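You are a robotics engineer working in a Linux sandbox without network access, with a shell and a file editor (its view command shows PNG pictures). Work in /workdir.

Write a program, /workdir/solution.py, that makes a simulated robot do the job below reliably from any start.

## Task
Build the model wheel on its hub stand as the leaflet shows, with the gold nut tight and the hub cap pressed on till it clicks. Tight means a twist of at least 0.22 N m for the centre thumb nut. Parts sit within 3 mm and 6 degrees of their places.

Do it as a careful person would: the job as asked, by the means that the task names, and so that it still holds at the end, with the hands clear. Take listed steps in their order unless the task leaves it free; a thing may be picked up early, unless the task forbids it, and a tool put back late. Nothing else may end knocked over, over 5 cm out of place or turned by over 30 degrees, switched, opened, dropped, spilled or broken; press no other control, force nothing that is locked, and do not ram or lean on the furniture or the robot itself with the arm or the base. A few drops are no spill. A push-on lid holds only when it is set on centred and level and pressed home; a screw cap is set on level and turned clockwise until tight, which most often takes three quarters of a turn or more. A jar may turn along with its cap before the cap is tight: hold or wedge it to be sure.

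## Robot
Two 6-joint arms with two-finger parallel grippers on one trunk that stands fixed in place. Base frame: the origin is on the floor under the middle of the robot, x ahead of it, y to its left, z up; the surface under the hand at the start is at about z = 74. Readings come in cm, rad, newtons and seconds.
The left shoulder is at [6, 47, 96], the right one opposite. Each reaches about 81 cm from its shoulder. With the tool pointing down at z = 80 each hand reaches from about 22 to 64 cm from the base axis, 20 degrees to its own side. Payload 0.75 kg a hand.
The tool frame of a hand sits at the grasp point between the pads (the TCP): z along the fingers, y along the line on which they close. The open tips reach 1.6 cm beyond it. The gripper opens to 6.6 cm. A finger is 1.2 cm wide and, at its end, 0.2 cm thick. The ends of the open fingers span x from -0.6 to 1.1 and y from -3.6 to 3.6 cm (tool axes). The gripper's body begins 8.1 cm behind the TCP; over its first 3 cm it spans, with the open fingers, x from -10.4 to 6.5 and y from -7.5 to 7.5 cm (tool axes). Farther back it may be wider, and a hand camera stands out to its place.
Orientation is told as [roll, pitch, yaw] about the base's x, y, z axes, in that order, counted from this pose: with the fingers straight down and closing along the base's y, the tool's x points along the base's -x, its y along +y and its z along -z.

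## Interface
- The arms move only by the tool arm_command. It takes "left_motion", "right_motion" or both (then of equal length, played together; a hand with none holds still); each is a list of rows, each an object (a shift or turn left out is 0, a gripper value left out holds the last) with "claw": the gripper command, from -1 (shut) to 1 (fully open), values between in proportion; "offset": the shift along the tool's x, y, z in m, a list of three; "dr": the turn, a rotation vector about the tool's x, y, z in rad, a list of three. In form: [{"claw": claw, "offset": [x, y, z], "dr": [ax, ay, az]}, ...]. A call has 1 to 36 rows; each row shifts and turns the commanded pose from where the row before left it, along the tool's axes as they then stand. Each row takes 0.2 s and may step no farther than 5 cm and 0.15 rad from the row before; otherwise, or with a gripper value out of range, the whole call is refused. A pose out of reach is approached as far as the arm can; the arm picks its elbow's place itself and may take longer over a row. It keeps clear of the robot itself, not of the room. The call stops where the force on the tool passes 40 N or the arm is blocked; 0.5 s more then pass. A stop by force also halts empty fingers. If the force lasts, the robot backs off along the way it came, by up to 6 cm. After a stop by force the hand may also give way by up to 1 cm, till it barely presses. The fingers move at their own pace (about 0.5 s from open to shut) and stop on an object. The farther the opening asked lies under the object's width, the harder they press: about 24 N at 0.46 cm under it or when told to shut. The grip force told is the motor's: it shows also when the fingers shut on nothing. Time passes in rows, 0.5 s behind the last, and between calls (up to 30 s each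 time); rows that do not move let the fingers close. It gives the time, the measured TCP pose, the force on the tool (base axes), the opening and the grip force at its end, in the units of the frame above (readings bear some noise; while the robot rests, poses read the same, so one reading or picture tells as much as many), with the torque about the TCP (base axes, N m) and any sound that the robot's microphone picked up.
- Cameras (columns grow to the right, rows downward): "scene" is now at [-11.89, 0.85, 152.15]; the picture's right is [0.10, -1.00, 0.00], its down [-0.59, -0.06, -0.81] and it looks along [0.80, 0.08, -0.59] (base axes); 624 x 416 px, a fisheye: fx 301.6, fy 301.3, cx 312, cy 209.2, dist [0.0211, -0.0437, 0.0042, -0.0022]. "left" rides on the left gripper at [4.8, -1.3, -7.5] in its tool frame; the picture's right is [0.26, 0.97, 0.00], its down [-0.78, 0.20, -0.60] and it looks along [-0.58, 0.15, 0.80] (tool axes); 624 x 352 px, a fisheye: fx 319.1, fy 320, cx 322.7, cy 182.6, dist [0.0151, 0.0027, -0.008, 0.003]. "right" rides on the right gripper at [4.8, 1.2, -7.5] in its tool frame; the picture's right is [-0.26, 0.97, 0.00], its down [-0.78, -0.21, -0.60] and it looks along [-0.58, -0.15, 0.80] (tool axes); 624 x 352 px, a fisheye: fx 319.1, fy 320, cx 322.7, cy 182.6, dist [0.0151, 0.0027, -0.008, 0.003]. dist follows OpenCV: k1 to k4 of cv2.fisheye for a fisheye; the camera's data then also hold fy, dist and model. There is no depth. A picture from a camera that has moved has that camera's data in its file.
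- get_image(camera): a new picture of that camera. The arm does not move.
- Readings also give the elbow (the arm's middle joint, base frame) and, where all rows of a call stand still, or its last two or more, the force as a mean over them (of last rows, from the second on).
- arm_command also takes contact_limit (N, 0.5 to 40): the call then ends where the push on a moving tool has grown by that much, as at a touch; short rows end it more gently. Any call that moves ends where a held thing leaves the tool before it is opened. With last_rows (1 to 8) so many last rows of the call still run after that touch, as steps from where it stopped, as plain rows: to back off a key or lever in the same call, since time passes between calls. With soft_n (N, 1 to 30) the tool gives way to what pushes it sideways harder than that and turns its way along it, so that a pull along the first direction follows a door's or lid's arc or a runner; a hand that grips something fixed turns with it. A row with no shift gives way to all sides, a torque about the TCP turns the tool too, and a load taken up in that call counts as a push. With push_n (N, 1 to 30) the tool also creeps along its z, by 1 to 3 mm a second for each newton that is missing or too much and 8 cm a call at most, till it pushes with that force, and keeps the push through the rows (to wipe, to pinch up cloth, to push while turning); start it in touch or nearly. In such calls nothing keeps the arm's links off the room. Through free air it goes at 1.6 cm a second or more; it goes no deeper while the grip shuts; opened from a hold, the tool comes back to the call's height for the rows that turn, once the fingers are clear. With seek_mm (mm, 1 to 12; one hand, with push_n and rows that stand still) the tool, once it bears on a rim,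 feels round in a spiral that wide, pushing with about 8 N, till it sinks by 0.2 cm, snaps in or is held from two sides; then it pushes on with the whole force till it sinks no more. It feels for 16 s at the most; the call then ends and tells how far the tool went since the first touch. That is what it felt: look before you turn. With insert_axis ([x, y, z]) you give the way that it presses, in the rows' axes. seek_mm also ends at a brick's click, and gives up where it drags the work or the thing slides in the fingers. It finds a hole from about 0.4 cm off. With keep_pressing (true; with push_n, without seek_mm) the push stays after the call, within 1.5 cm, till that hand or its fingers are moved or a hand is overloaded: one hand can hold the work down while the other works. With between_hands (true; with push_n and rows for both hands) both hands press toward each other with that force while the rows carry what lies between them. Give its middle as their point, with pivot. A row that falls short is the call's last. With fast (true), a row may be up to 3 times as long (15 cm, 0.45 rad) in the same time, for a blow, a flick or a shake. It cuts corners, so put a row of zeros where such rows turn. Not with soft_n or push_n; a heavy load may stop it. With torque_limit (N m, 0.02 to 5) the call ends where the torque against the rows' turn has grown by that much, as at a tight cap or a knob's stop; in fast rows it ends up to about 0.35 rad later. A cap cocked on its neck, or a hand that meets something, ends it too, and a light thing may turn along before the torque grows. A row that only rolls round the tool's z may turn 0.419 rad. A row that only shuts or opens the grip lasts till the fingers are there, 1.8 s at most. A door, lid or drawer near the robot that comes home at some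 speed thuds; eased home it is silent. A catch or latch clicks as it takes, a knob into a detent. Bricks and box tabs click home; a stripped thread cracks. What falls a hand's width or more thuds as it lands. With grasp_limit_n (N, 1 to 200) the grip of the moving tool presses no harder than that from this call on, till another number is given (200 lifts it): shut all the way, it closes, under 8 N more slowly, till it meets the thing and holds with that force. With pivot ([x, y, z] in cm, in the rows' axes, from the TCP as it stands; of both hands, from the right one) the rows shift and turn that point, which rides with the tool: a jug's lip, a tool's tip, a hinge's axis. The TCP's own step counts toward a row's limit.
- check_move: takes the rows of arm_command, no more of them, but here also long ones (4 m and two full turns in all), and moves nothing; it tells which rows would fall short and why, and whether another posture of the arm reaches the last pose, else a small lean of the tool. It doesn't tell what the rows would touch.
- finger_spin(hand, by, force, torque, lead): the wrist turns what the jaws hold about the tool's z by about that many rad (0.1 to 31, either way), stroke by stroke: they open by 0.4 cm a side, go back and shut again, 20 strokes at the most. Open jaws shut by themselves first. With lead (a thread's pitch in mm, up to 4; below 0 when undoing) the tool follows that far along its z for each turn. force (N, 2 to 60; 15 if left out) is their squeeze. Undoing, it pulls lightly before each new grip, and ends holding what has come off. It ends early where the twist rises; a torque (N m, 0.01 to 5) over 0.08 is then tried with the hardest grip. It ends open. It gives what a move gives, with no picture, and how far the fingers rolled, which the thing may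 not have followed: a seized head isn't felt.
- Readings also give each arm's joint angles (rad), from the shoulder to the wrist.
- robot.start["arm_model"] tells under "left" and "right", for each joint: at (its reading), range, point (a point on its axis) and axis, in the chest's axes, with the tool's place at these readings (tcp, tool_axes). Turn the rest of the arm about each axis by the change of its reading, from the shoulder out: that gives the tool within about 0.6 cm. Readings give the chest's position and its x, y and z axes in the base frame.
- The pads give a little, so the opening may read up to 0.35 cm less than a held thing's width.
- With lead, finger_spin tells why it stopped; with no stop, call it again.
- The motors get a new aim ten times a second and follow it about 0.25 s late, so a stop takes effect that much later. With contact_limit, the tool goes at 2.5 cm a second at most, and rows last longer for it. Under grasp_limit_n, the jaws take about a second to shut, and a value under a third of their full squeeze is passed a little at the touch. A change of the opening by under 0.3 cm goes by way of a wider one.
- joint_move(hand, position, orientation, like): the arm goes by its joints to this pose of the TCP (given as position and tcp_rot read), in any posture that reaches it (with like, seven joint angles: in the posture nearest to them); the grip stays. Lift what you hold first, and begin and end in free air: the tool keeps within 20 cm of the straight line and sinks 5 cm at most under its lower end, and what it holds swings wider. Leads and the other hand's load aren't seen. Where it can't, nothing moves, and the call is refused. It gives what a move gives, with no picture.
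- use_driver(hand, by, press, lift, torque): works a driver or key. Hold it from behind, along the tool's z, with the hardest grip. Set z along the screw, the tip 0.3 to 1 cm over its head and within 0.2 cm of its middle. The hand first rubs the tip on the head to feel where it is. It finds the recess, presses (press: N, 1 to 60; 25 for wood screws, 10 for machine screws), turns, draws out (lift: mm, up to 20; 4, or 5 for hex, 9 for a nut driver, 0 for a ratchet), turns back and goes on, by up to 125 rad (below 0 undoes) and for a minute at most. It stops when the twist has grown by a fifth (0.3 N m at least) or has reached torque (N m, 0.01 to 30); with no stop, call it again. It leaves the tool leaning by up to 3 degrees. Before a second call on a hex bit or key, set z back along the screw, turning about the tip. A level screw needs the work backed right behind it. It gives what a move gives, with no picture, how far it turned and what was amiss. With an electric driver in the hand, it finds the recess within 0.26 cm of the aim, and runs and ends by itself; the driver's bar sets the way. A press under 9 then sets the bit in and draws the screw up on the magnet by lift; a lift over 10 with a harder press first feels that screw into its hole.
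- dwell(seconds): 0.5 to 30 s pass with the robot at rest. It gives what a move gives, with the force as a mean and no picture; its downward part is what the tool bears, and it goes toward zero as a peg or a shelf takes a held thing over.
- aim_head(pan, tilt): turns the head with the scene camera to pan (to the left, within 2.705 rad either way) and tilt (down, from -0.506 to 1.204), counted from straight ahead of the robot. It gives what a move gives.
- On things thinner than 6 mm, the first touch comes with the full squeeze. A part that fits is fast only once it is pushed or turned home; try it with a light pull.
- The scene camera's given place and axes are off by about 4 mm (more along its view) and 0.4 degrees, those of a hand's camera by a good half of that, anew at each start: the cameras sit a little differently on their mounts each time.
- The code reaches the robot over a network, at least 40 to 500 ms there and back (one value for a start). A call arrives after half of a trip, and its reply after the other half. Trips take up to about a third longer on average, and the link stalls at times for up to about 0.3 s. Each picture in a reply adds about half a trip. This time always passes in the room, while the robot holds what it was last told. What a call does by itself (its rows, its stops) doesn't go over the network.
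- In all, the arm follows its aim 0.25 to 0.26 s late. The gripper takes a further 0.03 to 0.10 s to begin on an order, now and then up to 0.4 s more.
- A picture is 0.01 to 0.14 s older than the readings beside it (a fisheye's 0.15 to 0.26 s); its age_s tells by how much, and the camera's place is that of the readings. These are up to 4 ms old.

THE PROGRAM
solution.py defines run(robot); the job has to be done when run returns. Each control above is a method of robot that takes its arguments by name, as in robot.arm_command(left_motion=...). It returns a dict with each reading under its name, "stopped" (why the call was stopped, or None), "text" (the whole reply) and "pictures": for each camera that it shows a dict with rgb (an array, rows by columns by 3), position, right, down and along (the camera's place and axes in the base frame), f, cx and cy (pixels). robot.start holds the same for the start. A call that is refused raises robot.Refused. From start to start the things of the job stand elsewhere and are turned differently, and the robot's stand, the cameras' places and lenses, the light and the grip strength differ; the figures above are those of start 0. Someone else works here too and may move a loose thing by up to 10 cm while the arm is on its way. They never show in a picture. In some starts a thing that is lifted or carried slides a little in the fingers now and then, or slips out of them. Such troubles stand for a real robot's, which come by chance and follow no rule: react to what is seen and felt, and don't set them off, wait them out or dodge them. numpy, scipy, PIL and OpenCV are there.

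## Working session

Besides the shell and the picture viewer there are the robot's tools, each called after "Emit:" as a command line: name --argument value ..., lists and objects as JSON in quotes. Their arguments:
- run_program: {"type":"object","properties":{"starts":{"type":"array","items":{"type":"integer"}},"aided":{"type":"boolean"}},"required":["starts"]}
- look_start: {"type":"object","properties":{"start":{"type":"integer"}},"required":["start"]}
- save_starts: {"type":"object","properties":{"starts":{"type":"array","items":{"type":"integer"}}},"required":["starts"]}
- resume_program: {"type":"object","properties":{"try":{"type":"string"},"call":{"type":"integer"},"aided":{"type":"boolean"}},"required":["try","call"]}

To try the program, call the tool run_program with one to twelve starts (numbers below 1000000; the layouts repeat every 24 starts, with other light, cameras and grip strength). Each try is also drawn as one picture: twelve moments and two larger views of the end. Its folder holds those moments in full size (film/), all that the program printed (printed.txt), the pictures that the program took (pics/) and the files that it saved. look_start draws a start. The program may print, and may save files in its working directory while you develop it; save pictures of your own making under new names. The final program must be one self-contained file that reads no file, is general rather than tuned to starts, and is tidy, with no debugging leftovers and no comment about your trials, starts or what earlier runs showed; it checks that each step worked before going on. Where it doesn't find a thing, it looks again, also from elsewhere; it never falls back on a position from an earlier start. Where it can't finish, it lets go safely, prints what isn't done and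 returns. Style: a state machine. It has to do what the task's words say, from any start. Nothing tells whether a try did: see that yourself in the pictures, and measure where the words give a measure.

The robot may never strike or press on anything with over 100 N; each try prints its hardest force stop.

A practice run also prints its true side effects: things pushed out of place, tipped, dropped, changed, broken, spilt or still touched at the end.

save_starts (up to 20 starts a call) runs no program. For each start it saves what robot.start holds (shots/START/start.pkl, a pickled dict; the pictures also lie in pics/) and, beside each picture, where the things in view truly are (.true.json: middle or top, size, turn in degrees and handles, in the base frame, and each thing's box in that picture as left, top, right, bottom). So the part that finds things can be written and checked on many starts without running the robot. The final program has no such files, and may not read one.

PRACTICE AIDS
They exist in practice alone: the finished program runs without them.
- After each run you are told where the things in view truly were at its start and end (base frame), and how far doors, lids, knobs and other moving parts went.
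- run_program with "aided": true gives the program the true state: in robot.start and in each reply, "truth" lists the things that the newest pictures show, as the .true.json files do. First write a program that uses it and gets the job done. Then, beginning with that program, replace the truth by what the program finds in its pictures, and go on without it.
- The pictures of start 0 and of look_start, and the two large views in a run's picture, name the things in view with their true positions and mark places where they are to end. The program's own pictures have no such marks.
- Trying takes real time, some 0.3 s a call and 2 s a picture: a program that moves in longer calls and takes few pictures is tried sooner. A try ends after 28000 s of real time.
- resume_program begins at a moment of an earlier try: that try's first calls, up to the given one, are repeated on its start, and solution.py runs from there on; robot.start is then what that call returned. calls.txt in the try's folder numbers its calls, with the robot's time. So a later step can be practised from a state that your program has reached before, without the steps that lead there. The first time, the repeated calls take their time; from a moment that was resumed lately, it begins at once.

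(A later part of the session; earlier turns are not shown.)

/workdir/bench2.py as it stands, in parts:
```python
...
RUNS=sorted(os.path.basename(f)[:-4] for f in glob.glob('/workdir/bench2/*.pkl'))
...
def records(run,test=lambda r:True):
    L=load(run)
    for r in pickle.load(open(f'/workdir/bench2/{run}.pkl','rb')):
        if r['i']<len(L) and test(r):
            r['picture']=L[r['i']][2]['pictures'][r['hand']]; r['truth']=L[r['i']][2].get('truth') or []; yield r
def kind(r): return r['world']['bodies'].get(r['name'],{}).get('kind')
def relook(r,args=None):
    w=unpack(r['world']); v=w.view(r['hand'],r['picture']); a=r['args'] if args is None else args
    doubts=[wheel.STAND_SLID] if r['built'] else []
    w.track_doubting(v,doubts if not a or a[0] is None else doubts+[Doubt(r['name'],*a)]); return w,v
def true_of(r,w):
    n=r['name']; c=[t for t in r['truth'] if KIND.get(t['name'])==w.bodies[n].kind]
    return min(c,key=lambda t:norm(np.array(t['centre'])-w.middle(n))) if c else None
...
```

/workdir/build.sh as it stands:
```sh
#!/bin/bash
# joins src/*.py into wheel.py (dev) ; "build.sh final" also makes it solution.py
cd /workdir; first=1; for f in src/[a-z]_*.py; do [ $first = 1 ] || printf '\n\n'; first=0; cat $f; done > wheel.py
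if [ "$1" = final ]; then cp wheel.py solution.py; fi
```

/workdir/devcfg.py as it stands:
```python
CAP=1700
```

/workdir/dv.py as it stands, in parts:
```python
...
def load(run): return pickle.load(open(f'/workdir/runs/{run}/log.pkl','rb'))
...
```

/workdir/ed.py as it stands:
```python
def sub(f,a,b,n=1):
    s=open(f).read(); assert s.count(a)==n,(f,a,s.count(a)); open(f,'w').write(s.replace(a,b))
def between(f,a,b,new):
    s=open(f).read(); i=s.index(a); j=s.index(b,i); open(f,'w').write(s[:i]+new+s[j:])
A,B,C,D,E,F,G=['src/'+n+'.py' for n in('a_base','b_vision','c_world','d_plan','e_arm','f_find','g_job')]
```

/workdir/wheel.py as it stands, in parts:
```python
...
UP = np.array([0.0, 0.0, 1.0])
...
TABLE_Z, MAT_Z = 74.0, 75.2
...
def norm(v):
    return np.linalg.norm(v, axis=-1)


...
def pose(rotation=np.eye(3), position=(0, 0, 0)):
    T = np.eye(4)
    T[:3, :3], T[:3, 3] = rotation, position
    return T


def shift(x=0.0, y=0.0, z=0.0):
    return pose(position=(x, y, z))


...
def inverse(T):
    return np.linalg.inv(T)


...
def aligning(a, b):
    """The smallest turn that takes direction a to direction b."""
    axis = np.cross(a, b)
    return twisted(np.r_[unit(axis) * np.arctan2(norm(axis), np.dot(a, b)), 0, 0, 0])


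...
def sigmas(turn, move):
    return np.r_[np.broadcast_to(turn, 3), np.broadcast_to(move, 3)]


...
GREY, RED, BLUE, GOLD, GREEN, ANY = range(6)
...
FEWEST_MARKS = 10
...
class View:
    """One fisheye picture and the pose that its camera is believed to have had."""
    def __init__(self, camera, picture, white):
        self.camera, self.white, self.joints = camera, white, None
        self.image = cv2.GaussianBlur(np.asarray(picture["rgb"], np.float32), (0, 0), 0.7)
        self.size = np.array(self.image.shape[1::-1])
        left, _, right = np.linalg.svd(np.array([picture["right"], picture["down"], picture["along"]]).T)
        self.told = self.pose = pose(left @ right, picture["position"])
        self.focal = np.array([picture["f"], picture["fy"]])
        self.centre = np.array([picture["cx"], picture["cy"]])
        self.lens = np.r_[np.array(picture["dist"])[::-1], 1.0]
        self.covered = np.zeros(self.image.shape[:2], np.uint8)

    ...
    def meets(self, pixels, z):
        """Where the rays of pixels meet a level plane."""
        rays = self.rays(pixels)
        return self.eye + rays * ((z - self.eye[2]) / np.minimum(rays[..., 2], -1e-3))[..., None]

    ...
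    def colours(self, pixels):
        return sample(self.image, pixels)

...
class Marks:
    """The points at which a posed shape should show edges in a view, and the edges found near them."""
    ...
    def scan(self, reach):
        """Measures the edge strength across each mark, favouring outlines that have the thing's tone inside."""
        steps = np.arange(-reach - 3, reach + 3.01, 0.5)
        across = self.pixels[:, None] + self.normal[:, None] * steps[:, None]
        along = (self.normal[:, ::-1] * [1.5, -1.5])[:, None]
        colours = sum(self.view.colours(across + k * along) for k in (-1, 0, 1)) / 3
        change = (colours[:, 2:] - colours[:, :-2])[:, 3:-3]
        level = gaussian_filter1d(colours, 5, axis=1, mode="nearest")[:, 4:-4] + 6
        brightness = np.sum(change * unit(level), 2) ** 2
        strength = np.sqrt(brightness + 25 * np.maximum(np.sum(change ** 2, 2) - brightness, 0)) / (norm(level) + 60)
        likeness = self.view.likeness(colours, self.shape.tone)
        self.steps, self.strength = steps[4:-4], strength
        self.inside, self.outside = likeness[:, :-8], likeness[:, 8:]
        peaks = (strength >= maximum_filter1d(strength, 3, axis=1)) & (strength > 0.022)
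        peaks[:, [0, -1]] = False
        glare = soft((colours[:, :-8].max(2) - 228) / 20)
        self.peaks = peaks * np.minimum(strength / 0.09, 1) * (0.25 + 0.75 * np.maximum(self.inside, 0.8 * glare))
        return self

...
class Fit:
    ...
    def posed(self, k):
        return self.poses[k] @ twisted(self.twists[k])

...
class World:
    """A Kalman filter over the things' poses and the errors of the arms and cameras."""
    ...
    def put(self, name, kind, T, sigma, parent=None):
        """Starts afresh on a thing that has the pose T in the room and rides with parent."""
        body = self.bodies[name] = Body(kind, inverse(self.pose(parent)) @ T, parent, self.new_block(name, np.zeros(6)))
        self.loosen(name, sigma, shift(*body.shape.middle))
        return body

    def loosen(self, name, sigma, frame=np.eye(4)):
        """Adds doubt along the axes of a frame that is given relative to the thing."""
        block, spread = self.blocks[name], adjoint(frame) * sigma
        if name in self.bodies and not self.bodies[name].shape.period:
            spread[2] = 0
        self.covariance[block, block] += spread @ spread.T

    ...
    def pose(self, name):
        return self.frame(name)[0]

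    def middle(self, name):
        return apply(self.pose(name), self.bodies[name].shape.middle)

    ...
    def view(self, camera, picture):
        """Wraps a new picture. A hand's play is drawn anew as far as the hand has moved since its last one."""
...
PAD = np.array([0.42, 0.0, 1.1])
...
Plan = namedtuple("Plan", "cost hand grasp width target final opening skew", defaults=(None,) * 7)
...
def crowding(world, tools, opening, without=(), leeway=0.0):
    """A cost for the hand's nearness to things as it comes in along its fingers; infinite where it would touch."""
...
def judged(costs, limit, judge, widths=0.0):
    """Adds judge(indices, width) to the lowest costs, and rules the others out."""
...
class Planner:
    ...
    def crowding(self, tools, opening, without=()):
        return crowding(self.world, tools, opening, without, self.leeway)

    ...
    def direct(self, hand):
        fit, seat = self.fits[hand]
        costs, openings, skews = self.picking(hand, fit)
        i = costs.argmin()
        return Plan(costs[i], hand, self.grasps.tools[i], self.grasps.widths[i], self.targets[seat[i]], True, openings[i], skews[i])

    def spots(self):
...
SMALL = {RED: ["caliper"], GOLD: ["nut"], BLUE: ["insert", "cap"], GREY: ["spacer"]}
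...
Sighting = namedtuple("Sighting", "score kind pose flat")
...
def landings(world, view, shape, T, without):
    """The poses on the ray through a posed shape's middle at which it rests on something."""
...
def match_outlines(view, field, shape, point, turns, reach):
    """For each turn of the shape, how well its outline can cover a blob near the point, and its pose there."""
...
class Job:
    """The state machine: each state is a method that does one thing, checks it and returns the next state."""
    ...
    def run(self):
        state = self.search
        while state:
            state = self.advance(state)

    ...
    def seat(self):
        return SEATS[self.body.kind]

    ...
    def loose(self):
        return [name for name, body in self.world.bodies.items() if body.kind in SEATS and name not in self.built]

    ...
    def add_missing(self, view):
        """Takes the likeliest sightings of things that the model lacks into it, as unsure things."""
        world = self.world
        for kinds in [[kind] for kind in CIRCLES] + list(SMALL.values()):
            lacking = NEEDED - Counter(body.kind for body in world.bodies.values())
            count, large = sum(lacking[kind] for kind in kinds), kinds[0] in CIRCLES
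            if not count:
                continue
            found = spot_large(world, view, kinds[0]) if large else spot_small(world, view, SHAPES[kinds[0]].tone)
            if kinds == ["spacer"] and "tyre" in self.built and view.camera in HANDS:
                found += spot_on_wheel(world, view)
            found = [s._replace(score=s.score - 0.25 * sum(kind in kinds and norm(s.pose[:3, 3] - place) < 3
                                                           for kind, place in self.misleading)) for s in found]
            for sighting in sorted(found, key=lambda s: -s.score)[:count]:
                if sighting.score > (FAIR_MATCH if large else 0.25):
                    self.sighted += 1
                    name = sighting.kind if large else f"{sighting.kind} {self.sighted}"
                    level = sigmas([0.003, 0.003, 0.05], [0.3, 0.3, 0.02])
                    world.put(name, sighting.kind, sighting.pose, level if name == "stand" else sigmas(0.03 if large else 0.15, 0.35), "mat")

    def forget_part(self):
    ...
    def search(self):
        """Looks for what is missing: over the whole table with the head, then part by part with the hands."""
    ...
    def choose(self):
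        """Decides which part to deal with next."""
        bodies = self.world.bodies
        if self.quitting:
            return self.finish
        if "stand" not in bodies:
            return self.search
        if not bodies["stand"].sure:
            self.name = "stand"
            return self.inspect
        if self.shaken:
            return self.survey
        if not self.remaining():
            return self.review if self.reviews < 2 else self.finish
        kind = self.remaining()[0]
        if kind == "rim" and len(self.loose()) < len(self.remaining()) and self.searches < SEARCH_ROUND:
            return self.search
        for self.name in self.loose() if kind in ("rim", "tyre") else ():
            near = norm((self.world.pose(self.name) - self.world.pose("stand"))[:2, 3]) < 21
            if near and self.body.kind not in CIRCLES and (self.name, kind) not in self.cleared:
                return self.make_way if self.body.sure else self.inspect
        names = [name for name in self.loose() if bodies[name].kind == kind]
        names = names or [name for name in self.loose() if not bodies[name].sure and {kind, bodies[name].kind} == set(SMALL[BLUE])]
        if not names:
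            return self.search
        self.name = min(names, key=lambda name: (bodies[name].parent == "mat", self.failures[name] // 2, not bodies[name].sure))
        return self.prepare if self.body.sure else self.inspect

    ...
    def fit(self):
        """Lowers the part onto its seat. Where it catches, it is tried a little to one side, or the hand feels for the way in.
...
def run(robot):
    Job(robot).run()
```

View /workdir/v/a.png

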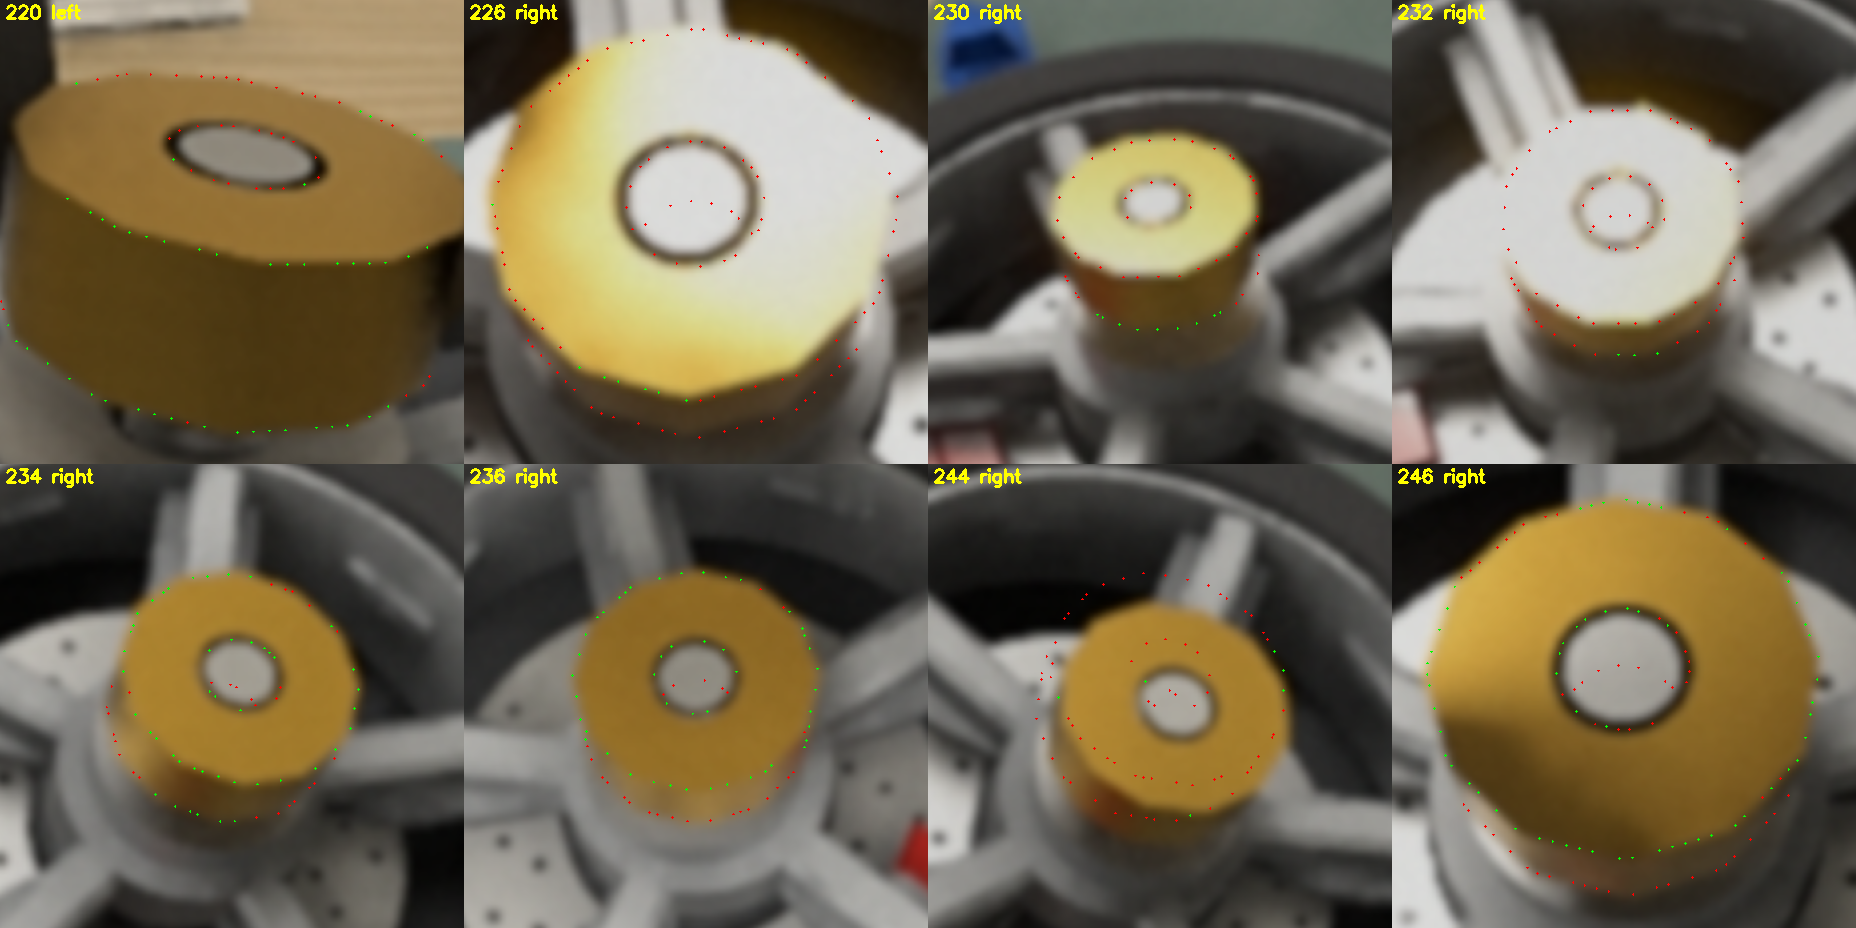

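```bash
cd /workdir && cat > s7.py <<'E'
from dv import *
import glob
for f in sorted(glob.glob('runs/025*/log.pkl')):
    L=pickle.load(open(f,'rb')); M={}
    for n,k,r in L:
        if n=='get_image':
            for c,p in r['pictures'].items(): M.setdefault(c,[]).append(cv2.GaussianBlur(np.asarray(p['rgb'],np.float32),(0,0),0.7).max())
    print(f[9:-8],' '.join('%s %s'%(c,np.percentile(m,[0,10,50,100]).round().astype(int)) for c,m in sorted(M.items())))
E
python s7.py; cat bench2.py | head -40; cat replay2.py | head -40
```

```text
start216 left [217 235 251 255] right [174 196 234 255] scene [216 216 216 216]
start217 left [218 229 244 255] right [199 216 237 255] scene [247 247 247 247]
start218 left [238 247 255 255] right [218 242 253 255] scene [222 222 222 222]
start219 left [216 225 237 255] right [167 185 212 243] scene [218 218 218 218]
start220 left [226 231 247 255] right [203 232 255 255] scene [195 195 195 195]
start221 left [242 253 255 255] right [193 218 243 255] scene [214 214 214 214]
start222 left [234 252 255 255] right [207 226 252 255] scene [213 213 214 214]
start223 left [202 213 233 255] right [191 203 242 255] scene [250 251 252 254]
start224 left [243 250 255 255] right [196 215 237 255] scene [236 236 236 236]
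start225 left [215 222 242 255] right [173 212 241 255] scene [228 228 228 228]
start226 left [207 220 232 255] right [159 183 212 237] scene [212 212 212 213]
start227 left [233 249 255 255] right [242 255 255 255] scene [220 220 220 222]
from dv import *
import wheel, glob
cv2.setNumThreads(1)
RUNS=sorted(os.path.basename(f)[:-4] for f in glob.glob('/workdir/bench2/*.pkl'))
def unpack(d):
    d=copy.deepcopy(d); w=World.__new__(World); w.__dict__.update(d); w.bodies={}
    for n,b in d['bodies'].items():
        x=w.bodies[n]=Body(b['kind'],b['local'],b['parent'],b['block']); x.__dict__.update(b)
    return w
def records(run,test=lambda r:True):
    L=load(run)
    for r in pickle.load(open(f'/workdir/bench2/{run}.pkl','rb')):
        if r['i']<len(L) and test(r):
            r['picture']=L[r['i']][2]['pictures'][r['hand']]; r['truth']=L[r['i']][2].get('truth') or []; yield r
def kind(r): return r['world']['bodies'].get(r['name'],{}).get('kind')
def relook(r,args=None):
    w=unpack(r['world']); v=w.view(r['hand'],r['picture']); a=r['args'] if args is None else args
    doubts=[wheel.STAND_SLID] if r['built'] else []
    w.track_doubting(v,doubts if not a or a[0] is None else doubts+[Doubt(r['name'],*a)]); return w,v
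def true_of(r,w):
    n=r['name']; c=[t for t in r['truth'] if KIND.get(t['name'])==w.bodies[n].kind]
    return min(c,key=lambda t:norm(np.array(t['centre'])-w.middle(n))) if c else None
def tilt(w,n): return np.degrees(angle_between(w.pose(n)[:3,2],UP))
# replay2.py RUN : replays a logged run with the code that made it, keeps the model before every look
import os,sys,importlib,pickle,copy,time
os.environ.setdefault('OPENBLAS_NUM_THREADS','1')
import numpy as np, cv2
cv2.setNumThreads(1)
run=sys.argv[1]; W=importlib.import_module('wheel'+run[:3])
def pack(w):
    d=copy.copy(w.copy().__dict__); d['bodies']={n:{k:v for k,v in b.__dict__.items() if k!='shape'} for n,b in w.bodies.items()}
    return copy.deepcopy(d)
class Rep:
    class Refused(Exception): pass
    def __init__(s,L): s.L=L; s.i=0; s.start=L[0][2]
    def __getattr__(s,n):
        def call(**kw):
            s.i+=1
            if s.i>=len(s.L) or s.L[s.i][0]!=n: raise SystemExit
            return s.L[s.i][2]
        return call
L=pickle.load(open(f'runs/{run}/log.pkl','rb')); rb=Rep(L); out=[]
class J(W.Job):
    def advance(s,st): s.st=st.__name__; return super().advance(st)
    def look(s,*a):
        out.append(dict(run=run,i=rb.i+1,state=s.st,world=pack(s.world),name=s.name,args=a,hand=s.arm.hand,built=list(s.built),plan=s.plan._asdict()))
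        return super().look(*a)
W.print=lambda *a:None
t=time.time()
try: J(rb).run()
except SystemExit: pass
print(run,rb.i,len(L),len(out),'%.0f s'%(time.time()-t),flush=True); os.makedirs('bench2',exist_ok=True); pickle.dump(out,open(f'bench2/{run}.pkl','wb'))
```

```bash
cd /workdir && python - <<'E'
from ed import *
sub(B,'''        self.size = np.array(self.image.shape[1::-1])
''','''        self.size, self.glaring = np.array(self.image.shape[1::-1]), 0.9 * max(self.image.max(), 195)
''')
sub(B,'''(colours[:, :-8].max(2) - 228) / 20''','''(colours[:, :-8].max(2) - self.view.glaring) / 20''')
E
./build.sh; ls bench2 | tr '\n' ' '; (timeout 280 python replay2.py 025_start219 & timeout 280 python replay2.py 025_start226; wait)
```

```text
014_start48.pkl 014_start49.pkl 014_start50.pkl 014_start51.pkl 014_start52.pkl 014_start53.pkl 014_start54.pkl 014_start55.pkl 014_start56.pkl 014_start57.pkl 014_start58.pkl 014_start59.pkl 015_start60.pkl 015_start61.pkl 015_start62.pkl 015_start63.pkl 015_start64.pkl 015_start65.pkl 015_start67.pkl 015_start68.pkl 015_start69.pkl 015_start71.pkl 015_start78.pkl 015_start83.pkl 025_start226 504 505 113 99 s
025_start219 508 509 119 101 s
```

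```bash
cd /workdir && cat > s8.py <<'E'
from bench2 import *
from multiprocessing import Pool
init=View.__init__
def job(run):
    out=[]
    for k,r in enumerate(records(run,lambda r:r['name'] in r['world']['bodies'])):
        if np.asarray(r['picture']['rgb']).max()>250 or (run[:3]!='025' and k%2): continue
        row=[run,r['i'],r['state'],kind(r)]
        for old in (1,0):
            def i2(s,*a): init(s,*a); s.glaring=228 if old else s.glaring
            View.__init__=i2
            w,v=relook(r); t=true_of(r,w); st=[x for x in r['truth'] if x['name']=='hub stand']
            e=w.middle(r['name'])-t['centre'] if t else np.full(3,np.nan)
            if st and 'stand' in w.bodies: e=e-(w.middle('stand')-st[0]['centre'])
            row+=[w.bodies[r['name']].seen,norm(e)]
        out.append(row)
    return out
if __name__=='__main__':
    R=[x for o in Pool(2).map(job,['025_start219','025_start226']+RUNS[:24:2],1) for x in o]; A=np.array([r[4:] for r in R]); print(len(R),np.nanmean(A,0).round(3))
    for r in R:
        if abs(r[4]-r[6])>0.12 or abs(r[5]-r[7])>0.08: print('%s %d %s %s seen %.2f err %.2f -> %.2f %.2f'%tuple(r))
E
time python s8.py
```

```text
multiprocessing.pool.RemoteTraceback: 
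"""
Traceback (most recent call last):
  File "/workdir/s8.py", line 12, in job
    w,v=relook(r); t=true_of(r,w); st=[x for x in r['truth'] if x['name']=='hub stand']
        ~~~~~~^^^
  File "/workdir/bench2.py", line 19, in relook
    w.track_doubting(v,doubts if not a or a[0] is None else doubts+[Doubt(r['name'],*a)]); return w,v
    ~~~~~~~~~~~~~~~~^^^^^^^^^^^^^^^^^^^^^^^^^^^^^^^^^^^^^^^^^^^^^^^^^^^^^^^^^^^^^^^^^^^^^
  File "/workdir/wheel.py", line 876, in track_doubting
    body.local = body.local @ doubt.frame @ jump @ inverse(doubt.frame)
                 ~~~~~~~~~~~~~~~~~~~~~~~~~^~~~~~
ValueError: matmul: Input operand 1 does not have enough dimensions (has 0, gufunc core with signature (n?,k),(k,m?)->(n?,m?) requires 1)
"""

The above exception was the direct cause of the following exception:

Traceback (most recent call last):
  File "/workdir/s8.py", line 19, in <module>
    R=[x for o in Pool(2).map(job,['025_start219','025_start226']+RUNS[:24:2],1) for x in o]; A=np.array([r[4:] for r in R]); print(len(R),np.nanmean(A,0).round(3))
                  ~~~~~~~~~~~^^^^^^^^^^^^^^^^^^^^^^^^^^^^^^^^^^^^^^^^^^^^^^^^^^^
ValueError: matmul: Input operand 1 does not have enough dimensions (has 0, gufunc core with signature (n?,k),(k,m?)->(n?,m?) requires 1)

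real	1m47.478s
user	3m25.565s
sys	0m1.306s
```

```bash
cd /workdir && sed -i "s/w,v=relook(r); t=/w,v=relook(r,None if run[:3]=='025' else r['args'][:2]); t=/; s/RUNS\[:24:2\]/RUNS[12:24:2]/" s8.py && time python s8.py
```

```text
395 [0.66 0.28 0.67 0.28]
025_start219 226 take_nut nut seen 0.16 err 0.03 -> 0.44 0.16
025_start219 230 survey nut seen 0.23 err 0.03 -> 0.46 0.07
025_start219 232 inspect nut seen 0.13 err 0.03 -> 0.29 0.03
025_start219 238 take_nut nut seen 0.07 err 0.76 -> 0.59 0.17
025_start226 209 take_nut nut seen 0.45 err 0.01 -> 0.59 0.05
025_start226 342 pick insert seen 0.55 err 0.02 -> 0.69 0.02
025_start226 424 verify insert seen 0.22 err 0.08 -> 0.52 0.05
real	2m11.446s
user	4m14.622s
sys	0m0.866s
```

```bash
cd /workdir && ./build.sh && awk 'length>130 {print FILENAME":"FNR": "length": "$0}' src/*.py
```

```text
src/d_plan.py:181: 133:             options.append(judged(costs + cost + grasps.costs + extra, 400, lambda i, width: self.crowding(tools[i], width), widths))
src/d_plan.py:189: 132:         return Plan(costs[i], hand, self.grasps.tools[i], self.grasps.widths[i], self.targets[seat[i]], True, openings[i], skews[i])
src/f_find.py:123: 133:             scores = within * fftshift(ifft2(spectrum * fft2(curved).conj()).real) / (abs(curved).sum() + 0.1 * abs(image).sum() + 5)
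src/f_find.py:221: 131:             scores, poses = match_outlines(view, field, shape, view.meets(pixel, MAT_Z + 0.5), np.r_[level, leaning], shape.radius)
src/f_find.py:223: 133:             options += [Sighting(scores.max(), kind, T, False) for T in landings(world, view, shape, poses[scores.argmax()], [])[:1]]
src/f_find.py:256: 131:         return {k: m for k, view in enumerate(views) for m in [Marks(view, shape, fit.posed(k), others)] if len(m) >= FEWEST_MARKS}
src/g_job.py:170: 141:                     world.put(name, sighting.kind, sighting.pose, level if name == "stand" else sigmas(0.03 if large else 0.15, 0.35), "mat")
src/g_job.py:238: 142:         T, middle = inverse(self.world.pose("stand")) @ self.arm.tool @ inverse(self.stroke.grasp), (self.stroke.first + self.stroke.last) / 2
src/g_job.py:314: 131:         names = names or [name for name in self.loose() if not bodies[name].sure and {kind, bodies[name].kind} == set(SMALL[BLUE])]
src/g_job.py:380: 140:                 if not world.bodies[name].sure and norm(world.middle(name) - world.middle(self.name)) < 7 + world.bodies[name].shape.radius:
src/g_job.py:421: 133:         world.loosen(self.name, sigmas([0.02, 0.03, 0.03], [0.08, 0.05, 0.08]) * (1 + 3 * norm(plan.skew)), plan.grasp @ shift(*PAD))
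src/g_job.py:453: 134:             T = shift(*self.world.middle(self.name)[:2], MAT_Z) @ aligning(T[:3, 2], UP) @ pose(T[:3, :3]) @ shift(*-shape.middle[:2])
```

```bash
cd /workdir && python - <<'E'
from ed import *
sub(D,'''            options.append(judged(costs + cost + grasps.costs + extra, 400, lambda i, width: self.crowding(tools[i], width), widths))
''','''            costs += cost + grasps.costs + extra
            options.append(judged(costs, 400, lambda i, width: self.crowding(tools[i], width), widths))
''')
sub(D,'''        i = costs.argmin()
        return Plan(costs[i], hand, self.grasps.tools[i], self.grasps.widths[i], self.targets[seat[i]], True, openings[i], skews[i])
''','''        i, grasps = costs.argmin(), self.grasps
        return Plan(costs[i], hand, grasps.tools[i], grasps.widths[i], self.targets[seat[i]], True, openings[i], skews[i])
''')
sub(F,'''            scores = within * fftshift(ifft2(spectrum * fft2(curved).conj()).real) / (abs(curved).sum() + 0.1 * abs(image).sum() + 5)
''','''            size = abs(curved).sum() + 0.1 * abs(image).sum() + 5
            scores = within * fftshift(ifft2(spectrum * fft2(curved).conj()).real) / size
''')
sub(F,'''            scores, poses = match_outlines(view, field, shape, view.meets(pixel, MAT_Z + 0.5), np.r_[level, leaning], shape.radius)
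            scores[len(level):] -= 0.07
            options += [Sighting(scores.max(), kind, T, False) for T in landings(world, view, shape, poses[scores.argmax()], [])[:1]]
''','''            point = view.meets(pixel, MAT_Z + 0.5)
            scores, poses = match_outlines(view, field, shape, point, np.r_[level, leaning], shape.radius)
            scores[len(level):] -= 0.07
            resting = landings(world, view, shape, poses[scores.argmax()], [])
            options += [Sighting(scores.max(), kind, T, False) for T in resting[:1]]
''')
sub(F,'''        return {k: m for k, view in enumerate(views) for m in [Marks(view, shape, fit.posed(k), others)] if len(m) >= FEWEST_MARKS}
''','''        every = [Marks(view, shape, fit.posed(k), others) for k, view in enumerate(views)]
        return {k: m for k, m in enumerate(every) if len(m) >= FEWEST_MARKS}
''')
sub(G,'''                    level = sigmas([0.003, 0.003, 0.05], [0.3, 0.3, 0.02])
                    world.put(name, sighting.kind, sighting.pose, level if name == "stand" else sigmas(0.03 if large else 0.15, 0.35), "mat")
''','''                    level, leaning = sigmas([0.003, 0.003, 0.05], [0.3, 0.3, 0.02]), sigmas(0.03 if large else 0.15, 0.35)
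                    world.put(name, sighting.kind, sighting.pose, level if name == "stand" else leaning, "mat")
''')
sub(G,'''        T, middle = inverse(self.world.pose("stand")) @ self.arm.tool @ inverse(self.stroke.grasp), (self.stroke.first + self.stroke.last) / 2
''','''        T = inverse(self.world.pose("stand")) @ self.arm.tool @ inverse(self.stroke.grasp)
        middle = (self.stroke.first + self.stroke.last) / 2
''')
sub(G,'''        names = names or [name for name in self.loose() if not bodies[name].sure and {kind, bodies[name].kind} == set(SMALL[BLUE])]
''','''        alike = [name for name in self.loose() if not bodies[name].sure and {kind, bodies[name].kind} == set(SMALL[BLUE])]
''')
sub(G,'''        if not names:
            return self.search
        self.name = min(names, key=lambda name: (bodies[name].parent == "mat", self.failures[name] // 2, not bodies[name].sure))
''','''        if not names + alike:
            return self.search
        self.name = min(names or alike,
                        key=lambda name: (bodies[name].parent == "mat", self.failures[name] // 2, not bodies[name].sure))
''')
sub(G,'''                if not world.bodies[name].sure and norm(world.middle(name) - world.middle(self.name)) < 7 + world.bodies[name].shape.radius:
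''','''                other = world.bodies[name]
                if not other.sure and norm(world.middle(name) - world.middle(self.name)) < 7 + other.shape.radius:
''')
sub(G,'''        world.loosen(self.name, sigmas([0.02, 0.03, 0.03], [0.08, 0.05, 0.08]) * (1 + 3 * norm(plan.skew)), plan.grasp @ shift(*PAD))
''','''        doubt = sigmas([0.02, 0.03, 0.03], [0.08, 0.05, 0.08]) * (1 + 3 * norm(plan.skew))
        world.loosen(self.name, doubt, plan.grasp @ shift(*PAD))
''')
sub(G,'''            T = shift(*self.world.middle(self.name)[:2], MAT_Z) @ aligning(T[:3, 2], UP) @ pose(T[:3, :3]) @ shift(*-shape.middle[:2])
''','''            upright = aligning(T[:3, 2], UP) @ pose(T[:3, :3])
            T = shift(*self.world.middle(self.name)[:2], MAT_Z) @ upright @ shift(*-shape.middle[:2])
''')
E
./build.sh final; cp wheel.py wheel026.py; rm -rf src_026; cp -r src src_026; echo "" > devcfg.py; python dry.py 3 9 | tail -4
python - <<'E'
from dv import *
L=load('025_start216'); w=World(L[0][2]); i=[k for k,x in enumerate(L) if x[0]=='get_image'][0]
class R:
    start=L[0][2]; Refused=ValueError; k=0
    def __getattr__(s,n):
        def f(**kw): R.k+=1; return L[R.k][2]
        return f
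j=Job(R()); j.search(); print({n:j.world.middle(n).round(1).tolist() for n in j.world.bodies})
E
head -30 solution.py; grep -n "open(\|pickle\|import " solution.py
```

```text
3 The wheel is built; the nut was tightened with 0.45 N m and the cap clicked.
   t 692 cpu 14 set-downs 1 []
9 The wheel is built; the nut was tightened with 0.45 N m and the cap clicked.
   t 749 cpu 21 set-downs 1 []
{'mat': [44.2, 0.8, 74.6], 'stand': [42.3, 0.9, 79.4], 'tyre': [35.9, 34.7, 76.9], 'rim': [55.9, -18.4, 77.0], 'disc': [53.6, 25.1, 76.0], 'caliper 5': [39.5, -10.9, 76.4], 'nut 6': [63.5, 18.5, 75.4], 'cap 7': [32.0, 15.5, 76.0], 'insert 8': [28.4, -24.2, 76.2], 'insert 9': [40.3, -33.4, 76.2], 'insert 10': [51.2, -38.8, 76.2], 'insert 11': [35.4, -41.5, 76.4], 'insert 12': [30.4, -42.0, 76.2], 'spacer 13': [59.6, 6.7, 75.7]}
"""Build the model wheel on its hub stand.

The program keeps a model of the table (parts, arms and cameras, with their uncertainty), corrects it by
matching the parts' edges in every picture, and works through the leaflet as a state machine.
Lengths are in cm, angles in rad, poses are 4 x 4 matrices and twists are (turn, shift).
"""
import copy
from collections import Counter, namedtuple
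from contextlib import suppress
from functools import partial

import cv2
import numpy as np
from scipy.fft import fft2, fftshift, ifft2
from scipy.ndimage import gaussian_filter, gaussian_filter1d, maximum_filter, maximum_filter1d
from scipy.spatial import ConvexHull
from scipy.spatial.transform import Rotation

PI = np.pi
UP = np.array([0.0, 0.0, 1.0])
HANDS = ("left", "right")
TABLE_Z, MAT_Z = 74.0, 75.2
MAT_HALF = np.array([15.5, 41.0])
WALL_Y = -64.0  # the wall along the table's right edge, in the mat's frame
DECK_X, DECK_Z = 16.0, 83.0  # the front and the top of the robot's own body


# ---------------------------------------------------------------------------------------------- poses

def norm(v):
7:import copy
8:from collections import Counter, namedtuple
9:from contextlib import suppress
10:from functools import partial
12:import cv2
13:import numpy as np
14:from scipy.fft import fft2, fftshift, ifft2
15:from scipy.ndimage import gaussian_filter, gaussian_filter1d, maximum_filter, maximum_filter1d
16:from scipy.spatial import ConvexHull
17:from scipy.spatial.transform import Rotation
```

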